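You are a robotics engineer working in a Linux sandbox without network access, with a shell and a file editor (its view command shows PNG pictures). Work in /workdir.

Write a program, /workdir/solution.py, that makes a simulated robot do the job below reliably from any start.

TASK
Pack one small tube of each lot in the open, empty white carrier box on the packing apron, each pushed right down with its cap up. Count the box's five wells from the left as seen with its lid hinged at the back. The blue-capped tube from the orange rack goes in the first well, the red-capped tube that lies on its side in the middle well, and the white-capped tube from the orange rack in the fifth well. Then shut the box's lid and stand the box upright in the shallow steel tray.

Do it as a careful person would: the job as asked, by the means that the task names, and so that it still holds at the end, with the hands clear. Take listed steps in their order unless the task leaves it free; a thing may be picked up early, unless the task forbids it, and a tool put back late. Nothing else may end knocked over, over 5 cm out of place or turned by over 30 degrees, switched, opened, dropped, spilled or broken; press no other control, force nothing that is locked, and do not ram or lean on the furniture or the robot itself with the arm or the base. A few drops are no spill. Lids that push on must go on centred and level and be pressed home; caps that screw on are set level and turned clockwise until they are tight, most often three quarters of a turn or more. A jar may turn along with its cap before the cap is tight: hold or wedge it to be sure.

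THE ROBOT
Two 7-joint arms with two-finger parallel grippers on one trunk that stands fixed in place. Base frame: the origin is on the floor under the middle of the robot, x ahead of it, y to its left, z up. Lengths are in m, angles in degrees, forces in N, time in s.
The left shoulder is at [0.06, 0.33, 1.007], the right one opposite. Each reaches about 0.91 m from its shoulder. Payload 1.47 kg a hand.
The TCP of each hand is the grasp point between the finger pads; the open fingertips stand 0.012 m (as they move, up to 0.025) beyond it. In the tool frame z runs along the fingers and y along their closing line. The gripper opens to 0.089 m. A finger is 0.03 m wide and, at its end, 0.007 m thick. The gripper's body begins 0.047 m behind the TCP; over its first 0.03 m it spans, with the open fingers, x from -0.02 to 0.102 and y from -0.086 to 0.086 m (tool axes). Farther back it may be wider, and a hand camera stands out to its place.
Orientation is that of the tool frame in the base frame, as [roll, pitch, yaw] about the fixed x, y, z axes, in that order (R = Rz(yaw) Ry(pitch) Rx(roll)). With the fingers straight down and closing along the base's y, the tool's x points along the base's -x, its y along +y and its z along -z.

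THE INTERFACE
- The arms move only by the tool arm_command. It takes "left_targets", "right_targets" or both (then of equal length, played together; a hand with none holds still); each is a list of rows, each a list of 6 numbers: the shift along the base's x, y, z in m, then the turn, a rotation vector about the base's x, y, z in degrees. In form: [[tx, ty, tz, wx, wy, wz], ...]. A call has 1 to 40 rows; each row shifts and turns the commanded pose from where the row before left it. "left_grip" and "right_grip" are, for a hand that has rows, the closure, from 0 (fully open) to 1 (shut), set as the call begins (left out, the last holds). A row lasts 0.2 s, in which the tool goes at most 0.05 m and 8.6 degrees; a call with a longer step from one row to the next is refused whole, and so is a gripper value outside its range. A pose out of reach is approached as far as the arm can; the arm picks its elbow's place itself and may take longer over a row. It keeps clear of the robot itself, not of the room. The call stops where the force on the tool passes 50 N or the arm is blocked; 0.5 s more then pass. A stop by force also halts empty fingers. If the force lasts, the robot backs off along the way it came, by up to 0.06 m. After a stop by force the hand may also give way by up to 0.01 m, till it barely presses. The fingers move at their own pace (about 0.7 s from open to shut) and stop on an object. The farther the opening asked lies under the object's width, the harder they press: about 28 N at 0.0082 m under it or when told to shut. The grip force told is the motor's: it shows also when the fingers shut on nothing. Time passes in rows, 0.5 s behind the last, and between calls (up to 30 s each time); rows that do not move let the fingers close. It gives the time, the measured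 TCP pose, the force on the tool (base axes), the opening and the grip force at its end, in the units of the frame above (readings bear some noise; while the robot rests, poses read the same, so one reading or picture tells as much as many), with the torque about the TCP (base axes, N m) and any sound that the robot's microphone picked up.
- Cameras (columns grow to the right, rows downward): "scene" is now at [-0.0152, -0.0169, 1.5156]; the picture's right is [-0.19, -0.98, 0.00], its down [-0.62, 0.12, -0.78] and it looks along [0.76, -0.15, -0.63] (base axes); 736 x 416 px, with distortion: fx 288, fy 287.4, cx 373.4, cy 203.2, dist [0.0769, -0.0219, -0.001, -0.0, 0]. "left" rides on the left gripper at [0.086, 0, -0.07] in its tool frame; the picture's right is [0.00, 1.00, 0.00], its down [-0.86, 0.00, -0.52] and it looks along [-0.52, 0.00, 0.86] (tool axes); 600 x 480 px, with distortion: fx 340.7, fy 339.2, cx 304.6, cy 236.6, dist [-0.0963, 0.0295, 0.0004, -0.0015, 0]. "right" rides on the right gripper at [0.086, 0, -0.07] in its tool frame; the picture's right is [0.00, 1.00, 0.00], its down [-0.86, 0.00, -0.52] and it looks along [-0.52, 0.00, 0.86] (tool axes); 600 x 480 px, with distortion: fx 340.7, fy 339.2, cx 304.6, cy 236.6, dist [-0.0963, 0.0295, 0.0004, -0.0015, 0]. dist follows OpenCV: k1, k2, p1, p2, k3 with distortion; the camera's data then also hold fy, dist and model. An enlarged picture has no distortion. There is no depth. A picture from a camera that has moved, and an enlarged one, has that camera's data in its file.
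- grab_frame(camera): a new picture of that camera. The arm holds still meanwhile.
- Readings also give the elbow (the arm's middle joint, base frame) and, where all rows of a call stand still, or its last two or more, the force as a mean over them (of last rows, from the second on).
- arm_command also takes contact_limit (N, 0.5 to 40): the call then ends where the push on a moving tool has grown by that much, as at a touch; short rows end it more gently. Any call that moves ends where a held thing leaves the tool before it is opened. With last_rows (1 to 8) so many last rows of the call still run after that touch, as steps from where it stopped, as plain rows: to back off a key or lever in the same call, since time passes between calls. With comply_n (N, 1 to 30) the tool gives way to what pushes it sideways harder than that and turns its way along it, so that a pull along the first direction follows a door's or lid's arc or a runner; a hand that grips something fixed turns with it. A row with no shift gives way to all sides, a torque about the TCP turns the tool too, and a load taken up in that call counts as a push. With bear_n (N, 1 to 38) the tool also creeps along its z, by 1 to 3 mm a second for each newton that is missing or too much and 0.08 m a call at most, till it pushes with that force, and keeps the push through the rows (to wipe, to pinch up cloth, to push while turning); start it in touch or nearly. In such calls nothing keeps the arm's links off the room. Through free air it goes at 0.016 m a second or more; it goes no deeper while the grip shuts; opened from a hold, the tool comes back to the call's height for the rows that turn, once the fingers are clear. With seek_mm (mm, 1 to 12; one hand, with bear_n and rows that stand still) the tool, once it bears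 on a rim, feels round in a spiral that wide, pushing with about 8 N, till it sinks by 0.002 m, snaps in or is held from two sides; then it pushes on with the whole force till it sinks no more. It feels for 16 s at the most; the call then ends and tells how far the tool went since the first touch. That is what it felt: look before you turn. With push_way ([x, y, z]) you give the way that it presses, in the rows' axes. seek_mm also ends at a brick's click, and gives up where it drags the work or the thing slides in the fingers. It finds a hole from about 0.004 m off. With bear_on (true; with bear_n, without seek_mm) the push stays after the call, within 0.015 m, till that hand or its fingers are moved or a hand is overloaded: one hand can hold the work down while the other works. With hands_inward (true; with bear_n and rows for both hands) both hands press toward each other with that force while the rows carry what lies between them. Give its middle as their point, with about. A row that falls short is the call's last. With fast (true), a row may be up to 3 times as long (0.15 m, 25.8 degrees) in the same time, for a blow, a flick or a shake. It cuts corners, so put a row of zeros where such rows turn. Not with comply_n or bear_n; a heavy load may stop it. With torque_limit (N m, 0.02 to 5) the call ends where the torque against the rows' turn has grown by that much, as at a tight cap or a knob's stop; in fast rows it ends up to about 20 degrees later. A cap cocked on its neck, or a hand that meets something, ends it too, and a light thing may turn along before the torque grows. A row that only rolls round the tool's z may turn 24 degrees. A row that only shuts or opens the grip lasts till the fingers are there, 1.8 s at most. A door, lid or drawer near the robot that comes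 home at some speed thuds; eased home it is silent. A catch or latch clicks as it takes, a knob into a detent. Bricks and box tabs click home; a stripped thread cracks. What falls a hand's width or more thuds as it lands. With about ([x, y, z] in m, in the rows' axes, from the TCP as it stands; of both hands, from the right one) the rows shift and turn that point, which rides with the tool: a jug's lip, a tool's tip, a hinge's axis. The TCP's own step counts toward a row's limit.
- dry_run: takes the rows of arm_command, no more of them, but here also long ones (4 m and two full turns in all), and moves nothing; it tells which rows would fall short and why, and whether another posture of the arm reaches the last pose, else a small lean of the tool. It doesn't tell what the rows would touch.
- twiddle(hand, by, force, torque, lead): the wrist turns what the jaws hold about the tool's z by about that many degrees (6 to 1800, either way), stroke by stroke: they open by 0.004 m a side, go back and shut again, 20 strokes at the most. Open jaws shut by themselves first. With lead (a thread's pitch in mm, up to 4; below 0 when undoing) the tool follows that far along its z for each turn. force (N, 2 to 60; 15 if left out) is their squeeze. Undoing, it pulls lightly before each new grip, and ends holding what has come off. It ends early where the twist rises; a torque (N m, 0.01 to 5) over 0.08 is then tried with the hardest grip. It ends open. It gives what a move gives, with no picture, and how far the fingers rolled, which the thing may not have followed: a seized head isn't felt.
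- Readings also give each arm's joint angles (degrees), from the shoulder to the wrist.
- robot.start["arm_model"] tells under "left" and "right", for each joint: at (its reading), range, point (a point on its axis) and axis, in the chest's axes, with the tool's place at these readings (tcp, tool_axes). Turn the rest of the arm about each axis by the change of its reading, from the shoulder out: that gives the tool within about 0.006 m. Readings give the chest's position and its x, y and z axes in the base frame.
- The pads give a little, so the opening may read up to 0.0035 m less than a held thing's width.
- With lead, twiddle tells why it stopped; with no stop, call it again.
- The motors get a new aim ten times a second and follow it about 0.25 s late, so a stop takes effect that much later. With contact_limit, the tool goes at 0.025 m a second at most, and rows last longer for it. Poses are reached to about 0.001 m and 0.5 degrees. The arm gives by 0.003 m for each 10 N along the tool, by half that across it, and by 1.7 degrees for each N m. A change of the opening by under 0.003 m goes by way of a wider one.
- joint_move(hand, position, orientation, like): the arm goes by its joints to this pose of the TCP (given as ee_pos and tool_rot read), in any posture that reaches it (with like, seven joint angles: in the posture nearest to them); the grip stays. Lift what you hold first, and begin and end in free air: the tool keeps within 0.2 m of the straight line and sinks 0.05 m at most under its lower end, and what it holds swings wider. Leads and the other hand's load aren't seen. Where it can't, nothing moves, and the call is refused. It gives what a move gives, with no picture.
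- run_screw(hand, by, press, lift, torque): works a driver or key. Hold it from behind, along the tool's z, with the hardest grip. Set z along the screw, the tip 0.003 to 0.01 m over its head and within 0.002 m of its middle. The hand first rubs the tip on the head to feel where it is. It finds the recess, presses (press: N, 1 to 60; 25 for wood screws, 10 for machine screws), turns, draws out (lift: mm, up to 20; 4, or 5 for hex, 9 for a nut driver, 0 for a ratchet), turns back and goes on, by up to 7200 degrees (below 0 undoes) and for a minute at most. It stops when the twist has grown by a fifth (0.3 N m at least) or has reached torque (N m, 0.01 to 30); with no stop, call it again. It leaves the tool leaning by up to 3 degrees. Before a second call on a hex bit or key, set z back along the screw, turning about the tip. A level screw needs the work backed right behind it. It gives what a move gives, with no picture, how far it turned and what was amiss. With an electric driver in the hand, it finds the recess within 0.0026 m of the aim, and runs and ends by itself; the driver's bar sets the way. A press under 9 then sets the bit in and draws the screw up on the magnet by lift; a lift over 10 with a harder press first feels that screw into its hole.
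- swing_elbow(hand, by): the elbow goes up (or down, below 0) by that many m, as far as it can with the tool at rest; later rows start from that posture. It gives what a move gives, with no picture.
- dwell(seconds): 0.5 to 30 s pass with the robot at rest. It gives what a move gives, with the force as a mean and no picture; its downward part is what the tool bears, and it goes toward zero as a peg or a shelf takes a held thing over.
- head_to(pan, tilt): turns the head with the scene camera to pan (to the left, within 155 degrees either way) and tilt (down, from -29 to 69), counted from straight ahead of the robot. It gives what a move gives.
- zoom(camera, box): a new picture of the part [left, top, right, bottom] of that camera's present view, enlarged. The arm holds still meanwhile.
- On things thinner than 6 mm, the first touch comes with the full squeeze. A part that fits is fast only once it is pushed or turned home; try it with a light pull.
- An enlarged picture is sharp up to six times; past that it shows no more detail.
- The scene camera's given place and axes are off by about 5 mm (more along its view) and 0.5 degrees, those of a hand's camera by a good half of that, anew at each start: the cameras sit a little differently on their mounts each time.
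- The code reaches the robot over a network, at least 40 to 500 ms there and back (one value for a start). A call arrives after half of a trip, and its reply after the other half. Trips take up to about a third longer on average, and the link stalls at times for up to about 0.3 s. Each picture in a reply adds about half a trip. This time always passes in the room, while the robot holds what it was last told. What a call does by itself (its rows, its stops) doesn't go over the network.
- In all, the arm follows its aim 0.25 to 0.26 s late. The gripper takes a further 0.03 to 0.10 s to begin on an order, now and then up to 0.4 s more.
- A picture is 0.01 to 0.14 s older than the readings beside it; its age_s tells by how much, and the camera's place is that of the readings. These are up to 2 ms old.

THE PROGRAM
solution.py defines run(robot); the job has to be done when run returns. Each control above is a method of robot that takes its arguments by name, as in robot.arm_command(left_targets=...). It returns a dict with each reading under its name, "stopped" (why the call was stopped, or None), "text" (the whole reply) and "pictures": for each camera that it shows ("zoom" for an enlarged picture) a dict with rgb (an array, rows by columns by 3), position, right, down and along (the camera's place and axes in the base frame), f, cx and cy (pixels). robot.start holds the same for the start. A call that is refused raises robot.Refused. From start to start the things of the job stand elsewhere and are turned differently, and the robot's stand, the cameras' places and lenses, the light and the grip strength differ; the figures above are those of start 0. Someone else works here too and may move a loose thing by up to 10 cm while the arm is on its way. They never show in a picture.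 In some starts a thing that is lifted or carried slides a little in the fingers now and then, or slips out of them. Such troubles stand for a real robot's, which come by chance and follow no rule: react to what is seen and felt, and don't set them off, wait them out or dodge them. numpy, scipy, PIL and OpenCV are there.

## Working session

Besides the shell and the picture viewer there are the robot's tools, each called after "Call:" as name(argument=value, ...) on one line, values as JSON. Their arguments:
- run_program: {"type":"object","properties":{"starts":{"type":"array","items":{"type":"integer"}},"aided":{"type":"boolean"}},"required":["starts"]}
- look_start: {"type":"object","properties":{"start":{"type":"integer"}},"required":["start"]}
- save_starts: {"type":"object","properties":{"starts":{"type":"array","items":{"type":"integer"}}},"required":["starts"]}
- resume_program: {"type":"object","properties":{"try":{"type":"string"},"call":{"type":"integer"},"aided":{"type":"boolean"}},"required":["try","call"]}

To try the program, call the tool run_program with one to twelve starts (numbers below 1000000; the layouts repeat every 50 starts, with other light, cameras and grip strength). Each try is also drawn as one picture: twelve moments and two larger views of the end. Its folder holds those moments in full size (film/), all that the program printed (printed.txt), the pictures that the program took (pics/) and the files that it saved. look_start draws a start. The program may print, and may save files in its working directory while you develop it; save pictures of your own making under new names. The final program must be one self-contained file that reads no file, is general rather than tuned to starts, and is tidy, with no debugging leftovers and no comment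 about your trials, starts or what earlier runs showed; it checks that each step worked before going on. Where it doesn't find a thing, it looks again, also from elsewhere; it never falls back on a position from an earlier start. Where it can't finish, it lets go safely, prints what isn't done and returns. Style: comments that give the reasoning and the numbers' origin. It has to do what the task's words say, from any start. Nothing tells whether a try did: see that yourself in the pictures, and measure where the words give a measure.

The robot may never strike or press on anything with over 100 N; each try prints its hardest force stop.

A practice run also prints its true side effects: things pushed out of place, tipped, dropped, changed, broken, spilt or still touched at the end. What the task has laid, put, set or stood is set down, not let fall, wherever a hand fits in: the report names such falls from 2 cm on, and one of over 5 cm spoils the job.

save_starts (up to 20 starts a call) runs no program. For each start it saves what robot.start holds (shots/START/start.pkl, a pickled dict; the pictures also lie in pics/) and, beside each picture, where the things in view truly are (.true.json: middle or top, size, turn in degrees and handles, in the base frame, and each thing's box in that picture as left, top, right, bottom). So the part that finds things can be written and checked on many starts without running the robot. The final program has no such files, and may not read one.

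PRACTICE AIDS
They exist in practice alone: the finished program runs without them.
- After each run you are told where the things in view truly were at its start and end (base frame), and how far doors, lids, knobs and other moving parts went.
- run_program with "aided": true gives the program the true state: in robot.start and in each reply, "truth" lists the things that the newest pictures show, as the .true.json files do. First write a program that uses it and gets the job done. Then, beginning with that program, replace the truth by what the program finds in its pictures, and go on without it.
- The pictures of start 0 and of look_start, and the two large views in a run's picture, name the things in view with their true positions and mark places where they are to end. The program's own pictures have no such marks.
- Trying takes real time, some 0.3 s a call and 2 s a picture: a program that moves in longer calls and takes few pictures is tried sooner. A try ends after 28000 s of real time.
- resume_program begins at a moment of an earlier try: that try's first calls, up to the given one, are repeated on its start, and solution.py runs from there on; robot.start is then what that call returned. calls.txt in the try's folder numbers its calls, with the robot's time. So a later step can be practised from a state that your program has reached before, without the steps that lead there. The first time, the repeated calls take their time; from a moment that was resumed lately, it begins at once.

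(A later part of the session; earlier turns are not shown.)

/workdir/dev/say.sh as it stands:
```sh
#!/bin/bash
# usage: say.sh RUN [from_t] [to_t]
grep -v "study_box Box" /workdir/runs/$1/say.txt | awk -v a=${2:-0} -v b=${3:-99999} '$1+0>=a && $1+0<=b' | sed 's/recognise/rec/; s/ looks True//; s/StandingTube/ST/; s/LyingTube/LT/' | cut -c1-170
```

```bash
cd /workdir; cat src/e_job.py
```

```text
# ------------------------------------------------------------------------------------ the job

class Job:
    """The steps of the job. Forces of 2 to 4 N stand for a touch: the readings' noise is about 1 N."""

    def __init__(self, robot):
        link = Link(robot)
        self.left, self.right = self.hands = Hand(link, "left"), Hand(link, "right")
        self.scene = Scene(link, self.hands)
        self.loose = set(WELLS)  # the tubes that are known to be outside the box
        self.packed = set()      # those that were seen in their wells and felt to be right down
        self.lid_tried = False
        self.barred = []         # poses of grasps that went wrong, so that others are tried
        self.load = None         # the thing last taken, and the tool's place, axes and pose just then

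    @property
    def box(self):
        return self.scene.things["box"]

    def other(self, hand):
        return self.right if hand is self.left else self.left

    # ---- handling

    def fits(self, hand, grasp, thing, *but):
        """Whether a hand can come down to a grasp, clear of other things and of the machine."""
        wrist = grasp.pose.place([0, 0, -0.25])
        return (hand.reaches(grasp.pose, grasp.off(0.04, 0.06))
                and not any(np.linalg.norm(wrist - pose.place([0, 0, -0.25])) < 0.03 for pose in self.barred)
                and (wrist[0] < self.scene.edge + 0.25 or wrist[2] > self.scene.table + 0.2)
                and clearance(grasp.shape(), self.scene.obstacles(thing, *but)) > 0.004)

    @contextmanager
    def trying(self, grasp):
        """What goes wrong in here, from looking to gripping, would go wrong again from the same pose."""
        try:
            yield
        except Trouble:
            self.barred.append(grasp.pose)
            raise

    def take(self, hand, thing, grasp):
        """Close in on a grasp, and grip."""
        lying = isinstance(thing, LyingTube)
        before, pose = (grasp.off(back, 0.005 * lying) for back in (thing.DIVE, 0.0))
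        met = hand.go(grasp.off(0.04), before, step=0.015, touch=4)
        if not met:
            hand.settle(before)
        if met or hand.go(pose, step=0.005, touch=4):
            raise Trouble(f"the {hand.name} hand met something on its way to a grasp")
        if lying:
            # The fingertips must reach under the tube's middle: feel for the table, and stay just
            # over it with what they grow in length as they shut.
            hand.shift(-UP * 0.008, 0.001, touch=2)
            hand.shift(UP * 0.0012 + hand.axes @ (tip_corner(grasp.width) - tip_corner(grasp.thickness)))
        hand.grip(grasp.thickness, thing.SQUEEZE)
        self.load = thing, hand.tcp, hand.axes, grasp._replace(pose=hand.pose)

    def in_hand(self, points):
        """Points of the load as it stood when it was taken, in the tool frame."""
        _, tcp, axes, _ = self.load
        return (points - tcp) @ axes

    def carry(self, hand, goal, levels):
        thing, scene = self.load[0], self.scene
        shape, blocks = self.in_hand(thing.shape()), scene.blocks(thing.name) + [scene.fixtures()]
        # First straight up, to the lowest level at which the load is clear of everything.
        for level in levels:
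            lift = UP * (scene.table + level - hand.place(shape)[:, 2].min())
            if lift[2] > 0.004 and clearance(hand.place(shape) + lift, blocks) > 0.005:
                break
        start, manner = hand.pose.moved(lift), {"point": shape.mean(0), "step": 0.02, "turn": 7}
        way = route(hand, start, goal, shape, levels, blocks, scene.table, scene.edge)
        # The arm gets round a limit that it overruns only a little, by swinging its elbow.
        if hand.ease(start, *way, **manner) < -10:
            self.barred.append(hand.pose)
            raise Trouble(f"the {hand.name} arm cannot carry it there from this grasp")
        hand.shift(lift)
        hand.go(*way, **manner)

    def set_down(self, hand, grasp):
        """Lower the load till it touches, a little farther if it has slid up, and let go."""
        if not hand.go(grasp.off(0, -0.005), step=0.002, touch=2.5):
            hand.shift(-UP * 0.01, 0.002, touch=2.5)
        hand.release(grasp.width)
        hand.go(grasp.off(0.04), grasp.off(0.04, 0.06), step=0.02)

    def spots(self, near):
        """Places on the middle of the apron, back from the edge and short of the machine, nearest first."""
        spots = self.scene.apron(0.07, 0.22, 0.01, (-0.25, 0.2))
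        return spots[np.argsort(np.linalg.norm(spots[:, :2] - near[:2], axis=1))]

    def is_free(self, thing, margin):
        return clearance(thing.shape(), self.scene.blocks(thing.name)) > margin

    def in_tray(self, thing):
        return self.scene.things["tray"].contains(thing.shape()).all()

    def move(self, name, goals):
        """Move a thing to the best of the goals, (cost, thing there), that one grasp can bring it to.

        The costs are in degrees, to which come those of the hand's twist and lean. A lean over 30
        counts far more, as it brings the wrist near to flipping over.
        """
        thing, options = self.scene.things[name], []
        goals = [(cost, goal) for cost, goal in goals if self.in_tray(goal) or self.is_free(goal, 0.008)]
        ends = [goal.grasps() for _, goal in goals]
        for hand in self.hands:
            for k, grasp in enumerate(thing.grasps()):
                if hand.calibrated and self.fits(hand, grasp, thing):
                    for (cost, goal), there in zip(goals, ends):
                        if self.fits(hand, there[k], goal):
                            twist = max(abs(hand.twist(grasp.pose)), abs(hand.twist(there[k].pose)))
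                            lean = abs(grasp.pose.lean) + 6 * max(0, grasp.pose.lean - 30)
                            options.append((cost + lean + 0.1 * twist, hand, k, goal))
        for _, hand, k, goal in sorted(options, key=lambda option: option[0])[:100]:
            grasp, end = thing.grasps()[k], goal.grasps()[k]
            hover = grasp.off(0.04, 0.06)  # high enough to see over the lid
            then = grasp.pose, end.pose, end.off(0.04, 0.06)
            if hand.posture(hand.over(hover), hover, *then)[0] > 10:
                break
        else:
            raise Trouble(f"the {name}{' tube' * (name in WELLS)} cannot be grasped where it is")
        self.other(hand).park()
        hand.fly(hover, then=then, width=grasp.width)
        with self.trying(grasp):
            thing = self.scene.confirm(name, hand, reach=0.012)
            self.take(hand, thing, thing.grasps()[k])
        self.carry(hand, end.off(0, thing.LEVELS[1 if self.in_tray(goal) else 0]), thing.LEVELS)
        if self.in_tray(goal):
            self.scene.confirm("tray", hand)
        self.set_down(hand, end)
        self.scene.things[name] = goal
        self.scene.confirm(name, hand, reach=0.012)
        hand.park()

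    # ---- making ready

    def cap_grasp(self, tube, *but):
        """The first hand and grasp (by its number) that can take a tube as it is needed for packing."""
        for hand in (self.right, self.left):
            for k, grasp in enumerate(tube.cap_grasps(hand)):
                if self.fits(hand, grasp, tube, *but):
                    return hand, k
        return None

    def suits(self, box, margin):
        """Whether both hands can work on the box there: lid at the back, with room around it."""
        if abs(wrap(box.yaw + 90)) > 8 or not self.is_free(box, 0.018 + margin):
            return False
        # The farthest reaches are those over the end wells: from the front with a tube, and from
        # the side to press it. The right hand also has to look at the box from all round.
        box = box.at(box.foot + [margin, 0, 0], box.yaw)
        return self.right.reaches(*box.views(self.right)) and all(
            hand.reaches(Pose(box.well(name, 0.13), box.yaw + 90 - turn * hand.side, 33))
            for hand in self.hands for name in ("blue", "white") for turn in (0, 90))

    def working_place(self):
        """The box as it should stand; as it does, unless there is a clearly better place.

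        A tube that slips can skitter some 0.1, so the best place is 0.17 from the table's edge,
        which is as far from the machine's fixtures, and in the middle of both reaches. The box
        must leave room to take each loose tube from above. If it is in the way of the grasp by
        the cap, that tube has to be laid elsewhere first, which is worth 0.04.
        """
        above, by_cap = [], []
        for tube in (self.scene.things[name] for name in self.loose):
            way = self.cap_grasp(tube, "box")
            if way:
                (by_cap if isinstance(tube, LyingTube) else above).append(tube.cap_grasps(way[0])[way[1]])
            if isinstance(tube, LyingTube):
                above += [grasp for grasp in tube.grasps()
                          if any(self.fits(hand, grasp, tube, "box") for hand in self.hands)][:1]
        above, by_cap = (np.vstack([np.empty((0, 3)), *map(Grasp.shape, grasps)]) for grasps in (above, by_cap))

        def distance(foot):
            depth = foot[..., 0] - self.scene.edge
            return np.abs(depth - 0.17) + 2 * np.maximum(0, 0.13 - depth) + 0.1 * np.abs(foot[..., 1])

        def cost(box, margin):
            if clearance(above, box.blocks()) < 0.006 + margin or not self.suits(box, margin):
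                return np.inf
            return distance(box.foot) + 0.04 * (clearance(by_cap, box.blocks()) < 0.008 + margin)

        best, least = self.box, cost(self.box, 0.0) - 0.025
        spots = self.spots(self.box.foot)
        for spot in spots[np.argsort(distance(spots))]:
            if distance(spot) < least:
                # The margin allows for the box's sliding in the fingers.
                there = cost(self.box.at(spot, -90), 0.007)
                if there < least:
                    best, least = self.box.at(spot, -90), there
        if least == np.inf:
            raise Trouble("there is no room to work on the box")
        return best

    def half_way(self, name):
        """A free place near both shoulders, where a thing can be taken anew in any direction."""
        spots = self.spots(np.array([0.55, 0.04]))
        return spots[np.argmax(clearance(spots[:, None], self.scene.blocks(name)) > 0.065)]

    def stage(self):
        """Bring the box to its working place, in two goes if one grasp cannot turn it that far."""
        for _ in range(4):
            place = self.working_place()
            if place is self.box:
                return
            spot = self.half_way("box")
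            self.move("box", [(0, place)] + [(90 + abs(short), place.at(spot, place.yaw + short))
                                            for short in range(-180, 180, 15)])
        raise Trouble("the box could not be brought to its working place")

    def lay_ready(self, name):
        """Lay a tube where it can be taken by its cap: across the apron, with room around it."""
        tube = self.scene.things[name]
        if not isinstance(tube, LyingTube):
            raise Trouble(f"the {name} tube cannot be grasped where it is")

        def ready(goal):
            # It must still be within grasp if it comes down 0.01 off its place.
            misses = lattice((-0.01, 0.01), (-0.01, 0.01), (0, 0), step=0.02)
            return self.is_free(goal, 0.035) and all(self.cap_grasp(goal.at(goal.foot + miss, goal.yaw)) for miss in misses)

        # If one grasp cannot turn it that far, it takes two goes.
        spot, near = self.half_way(name), np.array([self.scene.edge + 0.16, tube.foot[1]])
        goals = [(300, tube.at(spot, yaw)) for yaw in range(-180, 180, 30)]
        for yaw in (-90, 90):
            places = filter(ready, (tube.at(spot, yaw) for spot in self.spots(near)[::3]))
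            goals += [(200 * np.linalg.norm(goal.foot[:2] - near), goal) for goal in islice(places, 15)]
        self.move(name, goals)

    # ---- packing

    def pick(self, name):
        """Take a tube by its cap; gives the hand that holds it."""
        for _ in range(2):
            if not self.cap_grasp(self.scene.things[name]):
                self.lay_ready(name)
        tube = self.scene.things[name]
        way = self.cap_grasp(tube)
        if not way:
            raise Trouble(f"the {name} tube cannot be taken by its cap")
        hand, k = way
        grasp, lean = tube.cap_grasps(hand)[k], tube.UPRIGHT
        packing = Pose(self.box.well(name, 0.1), self.box.yaw + np.copysign(90, lean), lean)
        hand.fly(viewpoint(tube.crown, grasp.pose.yaw, 36, 0.22), then=(grasp.pose, packing))
        with self.trying(grasp):
            # A look from above, and a last one from just over the grasp.
            for reach, height in ((0.012, 0.04), (0.006, None)):
                tube = self.scene.confirm(name, hand, reach=reach)
                grasps = tube.cap_grasps(hand)
                if not grasps:
                    raise Trouble(f"the {name} tube has turned out of reach")
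                if height:
                    hand.go(grasps[k].off(height), width=tube.WIDTH)
            self.take(hand, tube, grasps[k])
        return hand

    def sight_bottom(self, hand, bottom):
        """Measure with both cameras where the held tube's lower end is, in the tool frame."""
        expected = hand.place(bottom)
        pictures = [self.scene.look(one, expected, 0.06) for one in (self.other(hand), hand)]
        for picture in pictures:
            picture.clear[:] = 1  # it is seen between the fingers, closer to them than their mask's margin
        sights = [(picture, arc(TCP, -UP, 0.005, picture.eye - expected)) for picture in pictures]
        # The tube can slide and swing between the pads, but hardly along their closing line.
        places = expected + lattice((-0.008, 0.008), (-0.003, 0.003), (-0.008, 0.008), step=0.001) @ hand.axes.T
        pose, share = fit(sights, search(sights, places, 0, 0, 0.001)[0][0], (0.003, 0.003, 0.003, 0))
        if share < 0.55:
            raise Trouble("the tube does not hang from the fingers as it should")
        return (pose[:3] - hand.tcp) @ hand.axes

    def insert(self, hand):
        """Lower the held tube into its well as far as the fingers can follow, and let it slide down."""
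        tube, watcher = self.load[0], self.other(hand)
        top, bottom = self.in_hand(tube.ends)

        def over(height, aside=TCP):
            """The pose with the tube upright, its bottom so high in its well, and the hand in front."""
            lean = np.degrees(np.arctan2((top - bottom)[0], (bottom - top)[2]))
            lean = np.copysign(np.clip(abs(lean), 26, 35), lean)
            at = self.box.well(tube.name, height) + self.box.axes @ aside
            return Pose(at, self.box.yaw + np.copysign(90, lean), lean, bottom)

        # The tube comes from in front of its own well, so that it cannot slip into another.
        gate = [0, -0.032, 0]
        self.carry(hand, over(tube.LEVELS[0], gate), tube.LEVELS)
        # The other hand looks along the row of wells, across the holding hand's own view.
        view = viewpoint(self.box.well(tube.name, 0.065), self.box.yaw + 90 - 90 * watcher.side, 76, 0.25)
        watcher.fly(view.moved(UP * 0.05 - heading(view.yaw) * 0.05), view)
        hand.go(over(0.061, gate), step=0.012, point=bottom)
        for aside in np.array([[0, 0, 0], [0, 0, 0], [1, 0, 0], [-1, 0, 0], [0, 1, 0], [0, -1, 0]]) * 0.0009:
            self.scene.confirm("box", watcher, hand, reach=0.006)
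            self.loose.discard(tube.name)  # should it slip from here on, its well is the first place to look
            hand.go(over(0.060), step=0.012, point=bottom)
            bottom = self.sight_bottom(hand, bottom)
            hand.settle(over(0.056, aside), bottom)
            # The wells proper begin at the dividers, 0.035 high; steer the bottom down to there.
            for height in (0.049, 0.043, 0.039, 0.036):
                hand.shift((over(height, aside).place(bottom) - hand.place(bottom)) * [0.8, 0.8, 1])
            # Go on down till the fingertips' slanting edge is 0.001 over the front wall's rim.
            near, far = self.box.local(hand.place(np.array([[-0.015, 0, 0.025], [0.015, 0, 0.025]])))
            room = near[2] + (far[2] - near[2]) * (-0.011 - near[1]) / (far[1] - near[1]) - 0.052
            if room < 0.006:
                raise Trouble("the tube has slid too far up between the fingers")
            if not hand.shift(-UP * min(room, 0.02), 0.002, touch=3):
                break
            # It stands on a divider. Draw it out and measure again, then feel round a little.
            hand.go(over(0.061), over(0.061, gate), step=0.012, point=bottom)
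        else:
            raise Trouble(f"the {tube.name} tube does not enter its well")
        hand.release(0.021)
        del self.scene.things[tube.name]
        hand.shift(UP * 0.02 - self.box.axes[:, 1] * 0.01)
        hand.shift(UP * 0.04 - self.box.axes[:, 1] * 0.04, 0.02)
        hand.park()

    def press(self, hand, name):
        """See that a tube is in its well, and push it right down with a corner of the shut fingers."""
        yaw = self.box.yaw + 90 - 90 * hand.side
        hand.fly(viewpoint(self.box.crown, yaw, 35, 0.17), then=(Pose(self.box.well(name, 0.07), yaw, 35),))
        box = self.scene.confirm("box", hand)
        # It may be on the well's floor, 0.002 high, or still about where the fingers let it go.
        caps = (StandingTube(box.well(name, height), 0, name) for height in (0.002, 0.009, 0.016))
        if not any(self.scene.recognise([hand], cap, 0.003, 0)[1] > STILL for cap in caps):
            self.loose.add(name)
            raise Trouble(f"the {name} tube is not seen in its well")
        # Right down, the cap's top is 0.049 high. Pressing a little forward of its middle spares the lid.
        home = Pose(box.well(name, 0.049) - box.axes[:, 1] * 0.002, yaw, 35, tip_corner(0.0))
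        hand.go(home.moved(UP * 0.035), width=0.0)
        hand.settle(home.moved(UP * 0.035))
        if not hand.go(home.moved(UP * 0.005), step=0.005, touch=4):
            hand.settle(home.moved(UP * 0.005))
        for force in (3, 8):
            hand.shift(UP * (home.tcp[2] - 0.004 - hand.tcp[2]), 0.001, touch=force)
            proud = hand.tcp[2] - home.tcp[2]
            if proud < 0.0012:  # as near as the arm can tell
                break
        hand.shift(UP * 0.05)
        hand.park()
        if proud < -0.002:
            self.loose.add(name)
            raise Trouble(f"the {name} tube is not felt in its well")
        if proud >= 0.0012:
            raise Trouble(f"the {name} tube does not go right down")
        self.packed.add(name)

    def shut_lid(self):
        """The left hand steadies the light box by its end, and a right finger folds the lid over."""
        holder, pusher, along = self.left, self.right, self.box.axes[:, 0]
        hold = self.box.side_grasp(-1)
        holder.fly(hold.off(0.05, 0.03), then=(hold.pose,), width=hold.width)
        box = self.scene.confirm("box", holder)
        self.take(holder, box, box.side_grasp(-1))

        width = 0.05  # so wide that the front finger stays clear of the box

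        def finger(back, height):
            """The pose with the rear finger's tip so far behind the wells and so high."""
            return Pose(box.place([0.013, back - width / 2, height]), box.yaw + 180, 45, tip_corner(width))

        # The finger goes down behind the lid, draws it forward and presses its front edge home.
        pusher.fly(finger(0.034, 0.11).moved(along * 0.06), finger(0.034, 0.10), width=width)
        pusher.go(finger(0.034, 0.057), step=0.01)
        pusher.settle(finger(0.034, 0.057))
        self.lid_tried = True
        for back, height in ((0.010, 0.059), (-0.003, 0.058), (-0.008, 0.054), (-0.008, 0.048)):
            touched = pusher.go(finger(back, height), step=0.002, touch=4)
        # The shut lid is 0.052 high; 0.002 more would be 5 degrees ajar.
        home = touched and box.local(pusher.place(tip_corner(width)))[2] < 0.054
        pusher.shift(UP * 0.03)
        pusher.shift(along * 0.06 + UP * 0.02, 0.02)
        holder.release(hold.width)
        holder.go(hold.off(0.05), hold.off(0.08, 0.02), step=0.015)
        for hand in self.hands:
            hand.park()
        if not home:
            raise Trouble("the lid was not felt to come home")
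        self.scene.things["box"] = ShutBox(box.foot, box.yaw, "box")

    def stand_in_tray(self):
        """Move the shut box till it is seen to stand wholly on the tray's floor."""
        hand = self.right
        for _ in range(4):
            tray = self.scene.things["tray"]
            hand.fly(viewpoint(tray.foot, hand.radial(tray.foot), 35, 0.27))
            tray = self.scene.confirm("tray", hand, reach=0.015)
            if self.in_tray(self.box) and self.in_tray(self.scene.confirm("box", hand)):
                hand.park()
                return
            # Lengthwise it has the most room. If no hand reaches both box and tray, it takes two goes.
            goals = [(0, self.box.at(tray.foot + UP * tray.FLOOR, tray.yaw + turn)) for turn in (0, 180)]
            self.move("box", goals + [(90, self.box.at(self.half_way("box"), yaw)) for yaw in (-90, 90)])
        raise Trouble("the box does not stand wholly in the tray")

    def work(self):
        """Do what is left of the job, going by a fresh look."""
        self.scene.survey([ShutBox, Box] if self.lid_tried else [Box], self.loose)
        if isinstance(self.box, Box):
            nearer, farther = self.scene.by_reach(self.box)
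            for hand in (nearer, farther):
                if hand is nearer or not hand.calibrated:
                    self.other(hand).park()
                    self.scene.study_box(hand)
                    self.stage()
            for hand in self.hands:
                hand.park()
            for name in WELLS:
                presser = self.left
                if name in self.loose:
                    self.stage()
                    hand = self.pick(name)
                    self.insert(hand)
                    presser = self.other(hand)
                if name not in self.packed:
                    self.press(presser, name)
            self.shut_lid()
        self.left.park()
        self.stand_in_tray()

    # ---- after trouble

    def put_down(self, hand):
        """Set the load down as it stood or lay: where it was taken, or on the nearest free place."""
        thing, tcp, _, grasp = self.load
        if np.linalg.norm(hand.tcp - tcp) < 0.003:
            return  # it has not been lifted
        for spot in np.vstack([np.r_[thing.foot[:2], self.scene.table], self.spots(thing.foot)]):
            there, end = thing.at(spot, thing.yaw), grasp._replace(pose=grasp.pose.moved(spot - thing.foot))
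            if self.is_free(there, 0.02) and self.fits(hand, end, there):
                # Things may no longer be where they were seen, so it goes over all and comes down by touch.
                self.carry(hand, end.off(0, thing.LEVELS[-1]), thing.LEVELS[-1:])
                self.set_down(hand, end)
                return
        raise Trouble("there is no free place to put it down")

    def lower(self, hand):
        """Lower the load where it is till it bears on something."""
        hand.shift(-UP * 0.12, 0.003, touch=2.5)

    def withdraw(self, hand):
        """Let go and leave along the fingers, which is clear of whatever is between them."""
        hand.release(min(OPEN, hand.opening + 0.012))
        if hand.tcp[2] < self.scene.table + 0.12:
            hand.shift(-hand.axes[:, 2] * 0.05)
        hand.park()

    def clear_up(self):
        """Get both hands empty and out of the way, the one that is already empty first."""
        for hand in sorted(self.hands, key=lambda hand: hand.holds is not None):
            if hand.holds is not None and isinstance(self.load[0], Tube):
                self.loose.add(self.load[0].name)
            for step in (self.put_down, self.lower):
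                if hand.holds is None or attempt(step, hand):
                    break
            # The stop for a lost load can come as late as in the next call.
            any(attempt(self.withdraw, hand) for _ in range(3))

    def undone(self):
        steps = [f"the {name}-capped tube is not packed" for name in WELLS if name not in self.packed]
        if not isinstance(self.scene.things.get("box"), ShutBox):
            steps.append("the lid is not known to be shut")
        return steps + ["the box is not known to stand in the tray"]


def attempt(step, *arguments):
    """Run a step and tell whether it went through. No fault may keep the hands from letting go."""
    try:
        step(*arguments)
    except Exception as trouble:
        print(f"Trouble: {trouble}")
        return False
    return True


def run(robot):
    job = Job(robot)
    for _ in range(12):
        if attempt(job.work):
            print("Done: the three tubes are packed, and the shut box stands in the tray.")
            return
        job.clear_up()
    print("Not done: " + "; ".join(job.undone()) + ".")
```

```bash
cd /workdir; cat dev/hook.py dev/edit.py dev/why.py dev/s2.sh; ls dev; ls runs | tail -30
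```

```text
# ---- development hooks ----
import pickle, sys as _sys, time as _time
_f=open('say.txt','w'); _cf=open('calls.pkl','wb'); CALLS=[]; _p=print; LOG=[]; TR={}; JOB=[]
def say(*a): _p('%6.1f'%JOB[0].scene.link.reply['time_s'],*a,file=_f,flush=True)
import traceback as _tb
def print(*a):
    say('PRINT',*a); _p('%.0f'%JOB[0].scene.link.reply['time_s'],str(a[0])[:110])
    e=_sys.exc_info()[1]
    if e is not None: say('   at',' > '.join(f.name for f in _tb.extract_tb(e.__traceback__) if f.name!='g'))
    if e is not None and not isinstance(e,Trouble): say(_tb.format_exc())
np.set_printoptions(precision=2,suppress=True,linewidth=200)
TN={'blue':'small tube','red':'red-capped old-lot tube','white':'racked small tube','box':'carrier box','tray':'steel tray','rack':'tube rack'}
def _wrap(cls,name,after=None,before=None):
    f=getattr(cls,name)
    def g(self,*a,**k):
        if before: before(self,*a,**k)
        r=f(self,*a,**k)
        if after: after(self,r,*a,**k)
        return r
    setattr(cls,name,g)
_wrap(Job,'__init__',lambda s,r,*a:JOB.append(s))
def _call(s,rep,control,**k):
    for t in rep.get('truth') or []:
        c=t.get('centre',t.get('top'))
        if t['name'] in('carrier box','box lid') and c[0]>0.88 or t['name']=='tube rack' and c[2]<0.8: continue
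        TR[t['name']]=t
    if control in('zoom','grab_frame'):
        d=rep['pictures']['zoom' if control=='zoom' else k['camera']]
        fr=_sys._getframe(); names=[]
        while fr: names.append(fr.f_code.co_name); fr=fr.f_back
        names=[n for n in names if n not in('g','_call','call','look','<listcomp>','<genexpr>')]; names=[n for n in names[:names.index('run')] if n not in('attempt','work')]
        j=JOB[0]
        LOG.append(dict(tag='/'.join(names[::-1]),hand=k['camera'],rep={a:b for a,b in s.reply.items() if a not in('pictures','text','truth','arm_model')},cam={a:b for a,b in d.items() if a!='rgb'},T=dict(TR),mount={h.name:h.mount for h in j.hands},table=j.scene.table,
                        things={n:(type(t).__name__,t.foot,t.yaw) for n,t in j.scene.things.items()}))
        pickle.dump(LOG,open('log.pkl','wb'))
    CALLS.append(dict(n=len(CALLS)+1,control=control,k=k,rep={a:b for a,b in rep.items() if a not in('pictures','truth','arm_model')},T=dict(TR))); pickle.dump(CALLS[-1],_cf); _cf.flush()
    if rep.get('stopped') and 'as was asked' not in rep['stopped']: say('STOP',rep['stopped'][:120])
_wrap(Link,'call',_call)
def _err(t):
    T=TR.get(TN[t.name])
    return '' if not T else f"err {1000*(t.foot[:2]-T['centre'][:2])} {wrap(t.yaw-T['yaw']):.1f} tilt {T['tilt']} z {T['centre'][2]}"
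def _refined(s,r,pictures,*a):
    say(f"   #{len(LOG)-1} {LOG[-1]['tag']} {type(s).__name__} {s.name} {np.round(r[0].foot,3).tolist()} {r[0].yaw:.0f} share {r[1]:.2f} looks {r[0].looks_right(pictures[0])} n{len(pictures)}",_err(r[0]))
_wrap(Thing,'refined',_refined)
_wrap(Scene,'find_edge',lambda s,r,*a:say('edge',r))
_wrap(Scene,'study_box',lambda s,r,h:say('studied',h.name,'table %.4f'%s.table,1000*h.mount[:3],np.degrees(h.mount[3:]),_err(s.things['box'])))
_wrap(Job,'sight_bottom',lambda s,r,h,b:say('bottom',1000*r,'change',1000*(r-b)))
for _n in('move','lay_ready','pick','insert','press','shut_lid','stand_in_tray','clear_up','put_down','lower'):
    _wrap(Job,_n,None,lambda s,*a,_n=_n,**k:say(_n.upper(),*[getattr(x,'name',x) for x in a if isinstance(x,(str,Hand))]))
def _send(s,r,rows,width=None,touch=None):
    if touch is not None and r: say('   touch',s.name,_sys._getframe(3).f_code.co_name,'z %.4f'%s.tcp[2],s.reading('contact_force'))
_wrap(Hand,'send',_send)

_wrap(Job,'take',lambda s,r,h,t,g,**k:say('   took',h.name,t.name,'opening %.4f'%h.opening,'yaw %.0f lean %.0f twist %.0f'%(g.pose.yaw,g.pose.lean,h.twist(g.pose))))
_wrap(Job,'set_down',None,lambda s,h,g:say('   SET_DOWN',h.name,np.round(g.pose.tcp,3).tolist(),'yaw %.0f lean %.0f twist %.0f'%(g.pose.yaw,g.pose.lean,h.twist(g.pose)),h.reading('joint angles')))
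def _swing(s,r,p,*then):
    if _sys._getframe(2).f_code.co_name=='fly':
        e,q=s.posture(p,*then); say('REPOSTURE',s.name,_sys._getframe(3).f_code.co_name,'ease %.0f'%e,np.round(q).tolist(),'diff %.0f'%np.abs(q-s.reading('joint angles')).max())
_wrap(Hand,'swing_to',_swing)
def sub(f,a,b):
    s=open(f).read(); assert s.count(a)==1,(f,a,s.count(a)); open(f,'w').write(s.replace(a,b))
def between(f,a,b,new):
    s=open(f).read(); assert s.count(a)==1,(f,a,s.count(a)); i=s.index(a); j=s.index(b,i); open(f,'w').write(s[:i]+new+s[j:])
A,B,C,D,J=['/workdir/src/'+n+'.py' for n in('a_motion','b_picture','c_things','d_eyes','e_job')]
import sys
seed,name,drop,move=int(sys.argv[1]),sys.argv[2],'-d' in sys.argv,'-m' in sys.argv
sys.argv=['x','-v']
exec(open('dev/mock.py').read().split("if __name__")[0])
trial(seed,drop,move)
j=S['job']; 
import builtins
P=builtins.print
for n,t in W.items(): P(n,type(t).__name__,t.foot,t.yaw)
t=W[name]
for k,g in enumerate(t.grasps()):
    for h in j.hands:
        wrist=g.pose.place([0,0,-0.25])
        if h.reaches(g.pose,g.off(0.04,0.06)): P(k,h.name,'lean',g.pose.lean,'yaw %.0f'%g.pose.yaw,'slack %.3f %.3f'%(h.slack(g.pose.tcp,g.pose.axes),h.slack(g.off(0.04,0.06).tcp,g.pose.axes)),'tw %.0f'%h.twist(g.pose),'wrist',(wrist[0] < j.scene.edge + 0.25 or wrist[2] > j.scene.table + 0.2),'clr %.3f %.3f'%(clearance(g.shape(), j.scene.obstacles(t)),clearance(g.shape(), j.scene.obstacles(t,'box'))))
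#!/bin/bash
# like say.sh but hides weak or routine survey lines
/workdir/dev/say.sh "$@" | awk '{ s=1; for(i=1;i<=NF;i++) if($i=="share") s=$(i+1); if (s>0.55 || $0 !~ /survey/) print }' | grep -v "Rack rack\|Tray tray\|survey.*looks False\|studied\|CLEAR_UP\|   at attempt\|PRINT.*staged" | cut -c1-145
aided1.py
aided2.py
base.py
build.sh
calls.py
collect.py
data.py
drops.py
edit.py
evc.py
evh.py
evs.py
evt.py
evw.py
evw2.py
ex1.py
ex10.py
ex2.py
ex3.py
ex4.py
ex5.py
ex6.py
ex7.py
ex8.py
ex9.py
hook.py
inject.py
kin.py
lab.py
land.py
lidpush.py
m.sh
mock.py
mont.py
resume.py
s2.sh
say.sh
slips.py
tri.py
tubes.py
why.py
025_start5
025_start7
026_start50
026_start51
026_start53
026_start54
026_start56
026_start58
026_start59
026_start60
026_start61
026_start62
026_start63
026_start67
027_start62
028_start52
028_start55
028_start57
029_start100
029_start64
029_start65
029_start66
029_start68
029_start69
030_start101
030_start103
030_start106
030_start108
030_start109
030_start111
```

```bash
cd /workdir; cat dev/lab.py; cat dev/mock.py; cat dev/evc.py
```

```text
import sys,time; sys.path.insert(0,'/workdir/dev')
from data import *
import os
for _f in sorted(glob.glob('/workdir/src/[a-c]_*.py')): exec(compile(open(_f).read(),_f,'exec'))
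np.set_printoptions(precision=2,suppress=True,linewidth=200)
START=pickle.load(open("/workdir/shots/0/start.pkl","rb")); EXTRA={k:START[k] for k in("arm_model","chest position")}
class FL:
    reply=None
MOUNTS=pickle.load(open('/workdir/p/mounts.pkl','rb')) if os.path.exists('/workdir/p/mounts.pkl') else {}
_B={}
def bias(r,n):
    if (r,n) not in _B:
        d=[]
        for l in load(r):
            if l['hand']==n:
                k=FL(); k.reply=dict(l['rep'],pictures=dict(left=0,right=0),**{k:v for k,v in EXTRA.items() if k not in l["rep"]}); d.append(l['cam']['position']-Hand(k,n).place(CAMERA))
        _B[r,n]=np.median(d,0)
    return _B[r,n]
_S={}
def steel(r,n):
    if (r,n) not in _S: _S[r,n]=np.log(np.median(data([l for l in load(r) if l['hand']==n][0])['rgb'][100:300,100:500].reshape(-1,3),0)+12)
    return _S[r,n]
def hands(l,cal=True):
    k=FL(); k.reply=dict(l['rep'],pictures=dict(left=0,right=0),**{k:v for k,v in EXTRA.items() if k not in l["rep"]}); H={n:Hand(k,n) for n in('left','right')}
    for n in H: H[n].offsets=[bias(l['run'],n)]; H[n].steel=steel(l['run'],n)
    if cal:
        for n in H: H[n].mount=MOUNTS.get((l['run'],n),np.zeros(6)).copy()
    return H
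def pic(l,cal=True):
    H=hands(l,cal); return Picture(data(l),H[l['hand']],H.values())
def tpose(l,name):
    t=l['T'][name]; return np.r_[t['centre'][:2],0.82,t['yaw']]
NAMES={'blue':'small tube','red':'red-capped old-lot tube','white':'racked small tube'}
def show(p,*sets,mask=True):
    im=np.ascontiguousarray(p.lens['rgb']).copy()
    if mask: im[p.clear==0]=(im[p.clear==0]*0.7+[0,0,70]).astype(np.uint8)
    for pts,col in zip(sets,[(0,255,0),(255,0,255),(0,255,255),(255,255,0)]):
        for z in (p.project(pts) if pts.dtype.kind!='c' else pts).ravel():
            if abs(z)<5000: cv2.circle(im,(int(z.real*16),int(z.imag*16)),20,col,-1,cv2.LINE_AA,4)
    return im
def pick(pat,tag):
    import re
    return [l for r in runs(pat) for l in load(r) if re.fullmatch(tag,l['tag'])]
def world(edges,pose):
    P,T=placed(edges,pose); return np.column_stack([P,T,edges[:,6]])
def livepic(l):
    H=hands(l,False)
    for n in H: H[n].mount=l['mount'][n]
    return Picture(data(l),H[l['hand']],H.values())
def overlay(l,thing,depth=0.0):
    p=livepic(l); t,share=thing.refined([p],depth); good=[];bad=[]
    for q,e in t.sights(p):
        pose=np.r_[t.foot,t.yaw]; P=placed(e,pose)[0]
        _,ee,found,nrm=matches(q,e,pose,0.0007); ok=np.abs(((q.project(placed(ee,pose)[0])-found)/nrm).real)<0.00042
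        G=placed(ee[ok],pose)[0]; good.append(G); bad.append(np.array([x for x in P if not len(G) or np.linalg.norm(G-x,axis=1).min()>1e-6]).reshape(-1,3))
    return label(show(p,np.vstack(good),np.vstack(bad+[P[:1]+1])),f"{l['run'][:3]}/{l['run'][9:]} {l['tag'][-24:]} {share:.2f}")
"""Kinematic mock-up: the real Job with a fake robot and truth for eyes."""
import sys,glob,json,random,time,collections
for _f in sorted(glob.glob('/workdir/src/[a-e]_*.py')): exec(compile(open(_f).read(),_f,'exec'))
np.set_printoptions(precision=3,suppress=True,linewidth=200)
W={}; EV=[]; S={}
def print(*a): EV.append(' '.join(map(str,a)))
def callers():
    fr=sys._getframe(); n=[]
    while fr: n.append(fr.f_code.co_name); fr=fr.f_back
    return n
def step_name():
    n=callers(); return '/'.join([x for x in n[::-1] if x in('survey','study','stage','lay_ready','pick','insert','press','shut_lid','stand_in_tray','put_down','withdraw','move','take','carry','set_down','park','fly')])
import pickle
START=pickle.load(open('/workdir/shots/0/start.pkl','rb'))
class Fake:
    class Refused(Exception): pass
    def __init__(s):
        s.h={n:[np.array(START[n+'_ee_pos']),tool_axes(180,0),OPEN] for n in('left','right')}; s.held={}; s.t=0
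        s.q={n:np.array(START[n+'_joint angles']) for n in s.h}; s.arm={n:Arm(START['arm_model'][n],START['chest position']) for n in s.h}
        s.start=dict(s.reply(),pictures=dict(left=0,right=0),arm_model=START['arm_model']); s.start['chest position']=START['chest position']
    def reply(s,stop=None):
        r=dict(stopped=stop)
        for n,(p,R,w) in s.h.items():
            e=Rotation.from_matrix(R).as_euler('xyz',degrees=True)
            r.update({n+'_ee_pos':p.tolist(),n+'_tool_rot':e.tolist(),n+'_opening':w,n+'_joint angles':s.q[n].tolist()})
        return r
    def joint_move(s,hand,position,orientation,like):
        s.q[hand]=np.array(like)
        if 'fly' in callers(): S['re'].append(step_name().replace('/fly','').split('/')[-1]+hand[0].upper())
        s.h[hand][:2]=np.array(position),Rotation.from_euler('xyz',orientation,degrees=True).as_matrix(); s.t+=3; return s.reply()
    def land(s,n):
        name,kind,pts=s.held.pop(n); p,R,_=s.h[n]; a,b=p+pts@R.T
        if issubclass(kind,Tube):
            box=W['box']; l=box.local(b)
            if abs(l[0])<0.04 and abs(l[1])<0.01: assert np.linalg.norm(b[:2]-box.well(name,0)[:2])<0.002; S['in'].add(name); return
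            up=unit(a-b)[2]>0.9
            t=StandingTube(np.r_[b[:2],0.82],0,name) if up else LyingTube(np.r_[(a+b)[:2]/2,0.82],bearing(b-a),name)
        else: t=type(W.get('was',kind(TCP,0,'')))(np.r_[a[:2]+S['rng'].normal(0,0.0015,2),0.82],bearing(b-a),name)
        if W['tray'].contains(t.foot): t=t.at(t.foot+UP*0.004,t.yaw)
        W[name]=t
    def arm_command(s,contact_limit=None,**k):
        n='left' if 'left_targets' in k else 'right'; h=s.h[n]; H=getattr(S['job'],n); c=callers(); s.t+=0.7
        if n+'_grip' in k:
            w=OPEN*(1-k[n+'_grip'])
            if 'grip' in c:
                fr=sys._getframe()
                while fr.f_code.co_name!='take': fr=fr.f_back
                t=fr.f_locals['thing']; w=fr.f_locals['grasp'].thickness
                if 'shut_lid' not in c:
                    t=W.pop(t.name); s.held[n]=t.name,type(t),((t.ends if isinstance(t,Tube) else t.place([[0,0,0],[0.04,0,0]]))-h[0])@h[1]
                    S['takes'].append(t.name[0]+n[0].upper())
            elif n in s.held: s.land(n)
            h[2]=w
        for i,row in enumerate(k[n+'_targets']):
            row=np.array(row); s.t+=0.2
            assert np.linalg.norm(row[:3])<=0.05 and np.linalg.norm(row[3:])<=8.6,row
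            p,R=h[0]+row[:3],Rotation.from_rotvec(row[3:],degrees=True).as_matrix()@h[1]
            pts=p+hand_shape(round(h[2],3))@R.T
            low=(p+tip_corner(h[2])@R.T)[2]; floor=0.82
            if contact_limit and row[2]<0:
                if 'take' in c and 'shift' in c:
                    fr=sys._getframe()
                    while fr.f_code.co_name!='take': fr=fr.f_back
                    if low<fr.f_locals['thing'].foot[2]: return s.reply('as was asked')
                if n in s.held and('set_down' in c or 'lower' in c) and (p+s.held[n][2]@R.T)[:,2].min()<0.819+0.004*W['tray'].contains(p)+0.005*(s.held[n][1] is LyingTube and 'set_down' in c): return s.reply('as was asked')
                if 'press' in c and low<0.8685: return s.reply('as was asked')
                if 'shut_lid' in c and 'take' not in c and low<0.8725: W['box']=ShutBox(W['box'].foot,W['box'].yaw,'box'); h[0]=p; return s.reply('as was asked')
            h[0],h[1]=p,R
            q=s.arm[n].follow(s.q[n],p,R)
            if q is None: S['warn']['reach '+step_name()]+=1
            else:
                rg=s.arm[n].range
                if min((q-rg[:,0]).min(),(rg[:,1]-q).min())<3: S['warn'][f'limit q{1+np.minimum(q-rg[:,0],rg[:,1]-q).argmin()} '+step_name()]+=1
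                if np.abs(q-s.q[n]).max()>45: S['warn']['whirl '+step_name()]+=1
                s.q[n]=q
            if abs(wrap(Rotation.from_matrix(R).as_euler('xyz',degrees=True)[2]-H.radial(p)))>170: S['warn']['twist '+step_name()]+=1
            if pts[:,2].min()<0.818: S['warn']['table '+step_name()]+=1
            if ((pts[:,0]>S['edge']+0.29)&(pts[:,2]<0.82+0.1)&((pts[:,1]>W['rack'].foot[1]+0.42)|(pts[:,1]<W['rack'].foot[1]-0.28))).any() or ((pts[:,0]>S['edge']+0.37)&(pts[:,2]<0.82+0.17)&(pts[:,1]>W['rack'].foot[1]+0.3)).any(): S['warn']['machine '+step_name()]+=1
            for name,t in W.items():
                own=name=='box' and any(x in c for x in('press','shut_lid','withdraw')) or any(x in c for x in('take','set_down')) and name not in('tray','rack') and np.linalg.norm(t.foot[:2]-p[:2])<0.095 and (name==S['job'].load[0].name if 'set_down' in c else True) or name=='box' and 'insert' in c and 'carry' not in c and 'fly' not in c
                if not own and clearance(pts,t.walls() if name=='tray' else t.blocks())<0.001 and not(name=='rack' and 'take' in c): S['warn'][f'hit {name} '+step_name()]+=1
            o=s.h['left' if n=='right' else 'right']; q=o[0]+hand_shape(0.089)[::7]@o[1].T
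            if np.linalg.norm(pts[::7,None]-q,axis=-1).min()<0.015: S['warn']['hands '+step_name()]+=1
            if n in s.held and issubclass(s.held[n][1],Tube) and 'insert' in c:
                b=(p+s.held[n][2]@R.T)[1]; S['near']=min(S['near'],b[0]-S['edge'])
                if S['drop']==s.held[n][0] and S['rng'].random()<0.04 and 'carry' in c or S['drop']==s.held[n][0] and b[2]>0.87 and 'carry' not in c:
                    name=s.held.pop(n)[0]; S['drop']=None; h[2]=0.0
                    while True:
                        t=(LyingTube if S['rng'].random()<0.85 else StandingTube)(np.r_[b[:2]+S['rng'].normal(0,0.035,2),0.82],S['rng'].uniform(-180,180),name)
                        if t.foot[0]>S['edge']+0.02 and t.foot[0]<S['edge']+0.27 and clearance(t.shape(),[b for m,x in W.items() for b in(x.walls() if m=='tray' else x.blocks())])>0.0005: break
                    if W['tray'].contains(t.foot): t=t.at(t.foot+UP*0.004,t.yaw)
                    W[name]=t; EV.append(f'DROP {type(t).__name__} {name} d={t.foot[0]-S["edge"]:.3f} y={t.foot[1]:.3f} z={t.foot[2]:.3f} yaw {t.yaw:.0f} rack gap {clearance(t.shape(),W["rack"].blocks()):.3f} tray gap {clearance(t.shape(),W["tray"].walls()):.3f} box gap {clearance(t.shape(),W["box"].blocks()):.3f}')
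                    return s.reply('the held thing left the tool')
        return s.reply()
def survey(s,boxes,tubes):
    s.edge=S['edge']; s.things={n:t for n,t in W.items() if n not in WELLS or n in tubes}
    for hand in s.hands: hand.release(OPEN); hand.swing_to(Pose([0.53,-0.06+0.19*hand.side,1.1],0,40))
def recognise(s,hands,thing,reach,span):
    if 'press' in callers() and thing.name in WELLS: return thing,float(thing.name in S['in'])
    if S['move']==thing.name and S['rng'].random()<0.3:
        S['move']=None; t0=W[thing.name]
        for _ in range(100):
            t=t0.at(t0.foot+heading(S['rng'].uniform(0,360))*S['rng'].uniform(0.04,0.1),t0.yaw)
            if S['edge']+0.05<t.foot[0] and t.shape()[:,0].max()<S['edge']+0.28 and clearance(t.shape(),[b for m,x in W.items() if m!=t.name for b in x.blocks()])>0.01: W[t.name]=t; EV.append(f'MOVED {t.name} d={t.foot[0]-S["edge"]:.3f} {t.foot}'); break
    t=W[thing.name]; return t,float(np.linalg.norm(t.foot[:2]-thing.foot[:2])<reach*1.3)
def study(s,hand):
    v=[x for vs in zip(*(s.things['box'].views(hand,k) for k in(0,10,20,30))) for x in list(filter(hand.reaches,vs))[:1]]
    for x in v: hand.fly(x)
    if len(v)<3: raise Trouble('too far to study')
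    if len(v)<5: S['warn'][f'views {len(v)}']+=1
    hand.calibrated=True
Scene.survey,Scene.recognise,Scene.study_box=survey,recognise,study
Job.sight_bottom=lambda s,h,b:b
_i=Job.__init__
def _init(s,r): _i(s,r); S['job']=s
Job.__init__=_init
_ins=Job.insert
def _insert(s,h): S['places'].append(f'{s.box.foot[0]-S["edge"]:.2f},{s.box.foot[1]:.2f}'); _ins(s,h)
Job.insert=_insert
def layout(k):
    T={}
    for f in glob.glob(f'/workdir/shots/{k}/pics/*.true.json')+glob.glob(f'/workdir/shots/{k}/*.true.json'):
        d=json.load(open(f)); d=d if isinstance(d,list) else d.get('things',d)
        for t in d:
            c=t.get('centre',t.get('top'))
            if not(t['name']=='carrier box' and c[0]>0.8): T[t['name']]=t
    r=np.r_[T['red-capped old-lot tube']['centre'][:2],0.82]
    return r,[(np.r_[T[n]['centre'][:2],0.82]-r,T[n]['yaw']) for n in('carrier box','steel tray')]
LAY=[layout(k) for k in range(20)]
def trial(seed,drop=False,move=False):
    rng=np.random.default_rng(seed); W.clear(); EV.clear()
    if seed<20: r,(b,t)=LAY[seed]
    else:
        r=np.array([rng.choice([0.603,0.653,0.703]),rng.choice([-0.047,0.003,0.053]),0.82]); b=LAY[rng.integers(20)][1][0]; t=LAY[rng.integers(20)][1][1]
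        b=(b[0],rng.uniform(-180,180)); t=(t[0],t[1]+rng.uniform(-20,20))
    S.update(edge=r[0]-0.193,rng=rng,warn=collections.Counter(),takes=[],re=[],places=[],near=1,drop=rng.choice(list(WELLS)) if drop else None,move=rng.choice(['box','tray','red']) if move else None); S['in']=set()
    W.update(red=LyingTube(r,-96,'red'),box=Box(r+b[0],b[1],'box'),tray=Tray(r+t[0],t[1],'tray'),rack=Rack(r+[0.117,-0.163,0],-90,'rack'),blue=StandingTube(r+[0.104,-0.189,0.003],0,'blue'),white=StandingTube(r+[0.104,-0.111,0.003],0,'white'))
    if clearance(W['box'].shape(),W['red'].blocks()+W['tray'].blocks())<0.01: return
    R=Fake(); t0=time.time(); run(R); ok=EV[-1].startswith('Done')
    ev=[e for i,e in enumerate(EV[:-1]) if e not in EV[:i] and 'lost what' not in e and 'not seen where' not in e]
    if not ok or S['warn'] or '-v' in sys.argv: sys.stdout.write(f"{seed} {'ok' if ok else 'FAIL'} e={S['edge']:.2f} {' '.join(S['takes'])} | {' '.join(dict.fromkeys(S['places']))} near {S['near']:.2f} re {' '.join(S['re'])} {dict(S['warn']) or ''} {ev or ''} cpu {time.time()-t0:.0f}\n"); sys.stdout.flush()
    return ok
if __name__=='__main__':
    r=[trial(k,'-d' in sys.argv,'-m' in sys.argv) for k in range(int(sys.argv[1]),int(sys.argv[2]))]
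    sys.stdout.write(f'{r.count(True)} ok, {r.count(False)} failed\n')
"""Replays the logged confirm / press looks with the present code, with true and displaced priors."""
exec(open('/workdir/dev/lab.py').read())
exec(compile(open('/workdir/src/d_eyes.py').read(),'d','exec'))
import re,collections
rng=np.random.default_rng(0); R=collections.defaultdict(list)
TN=dict(NAMES,box='carrier box',tray='steel tray')
for r in [x for pat in sys.argv[1].split(',') for x in runs(pat)]:
    L=load(r); seen=set()
    for ln in open(f'/workdir/runs/{r}/say.txt'):
        m=re.search(r'#(\d+) (\S*(?:confirm|press))/recognise (\w+) (\w+) .*share (\d\.\d+) looks (\w+) n(\d)',ln)
        if not m or int(m[1]) in seen: continue
        k,n,name=int(m[1]),int(m[7]),m[4]; l=L[k]; seen.add(k); tag=m[2].split('/')[-2 if 'confirm' in m[2] else -1]
        old=float(m[5])*(m[6]=='True')
        if len(sys.argv)>2 and not re.search(sys.argv[2],f'{tag} {m[3]} {name}'): continue
        if old>0.9 and rng.random()<0.7: continue
        if 'confirm' in m[2]: _,f,y=l['things'][name]; t=globals()[m[3]](f,y,name); reach,span=0.009,10
        else:
            if L[k-1]['tag']==l['tag']: continue
            _,f,y=l['things']['box']; t=StandingTube(Box(f,y,'box').well(name,0.002),0,name); reach,span=0.003,0
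        P=[livepic(x) for x in L[k-n+1:k+1]]; s=Scene(None,[]); hs=[p.hand for p in P]
        for h in hs: h.calibrated=True
        def rec(t):
            it=iter(P); s.look=lambda *a:next(it); return s.recognise(hs,t,reach,span)
        f,sh=rec(t); T=l['T'].get(TN[name]); err=1000*np.linalg.norm(f.foot[:2]-T['centre'][:2]) if T and T['centre'][2]>0.8 else 0
        d=heading(rng.uniform(0,360))*rng.uniform(0.02,0.06) if 'confirm' in m[2] else Box(*l['things']['box'][1:],'box').axes[:,0]*0.015*(1 if name!='white' else -1)
        neg=rec(t.at(t.foot+d,t.yaw+rng.choice([0,20])))[1]
        R[f'{tag} {m[3]} {name}'].append((sh,err,neg,f'{r[:3]}/{r[9:]}#{k}'))
for key,v in sorted(R.items()):
    v.sort(); print(f'{key:26s} n={len(v):3d} low',' '.join(f'{x[0]:.2f}({x[3]},{x[1]:.0f})' for x in v[:3]),'| maxerr %.1f'%max(x[1] for x in v if x[0]>0.45),'| neg',np.sort([x[2] for x in v])[-3:],flush=True)
```

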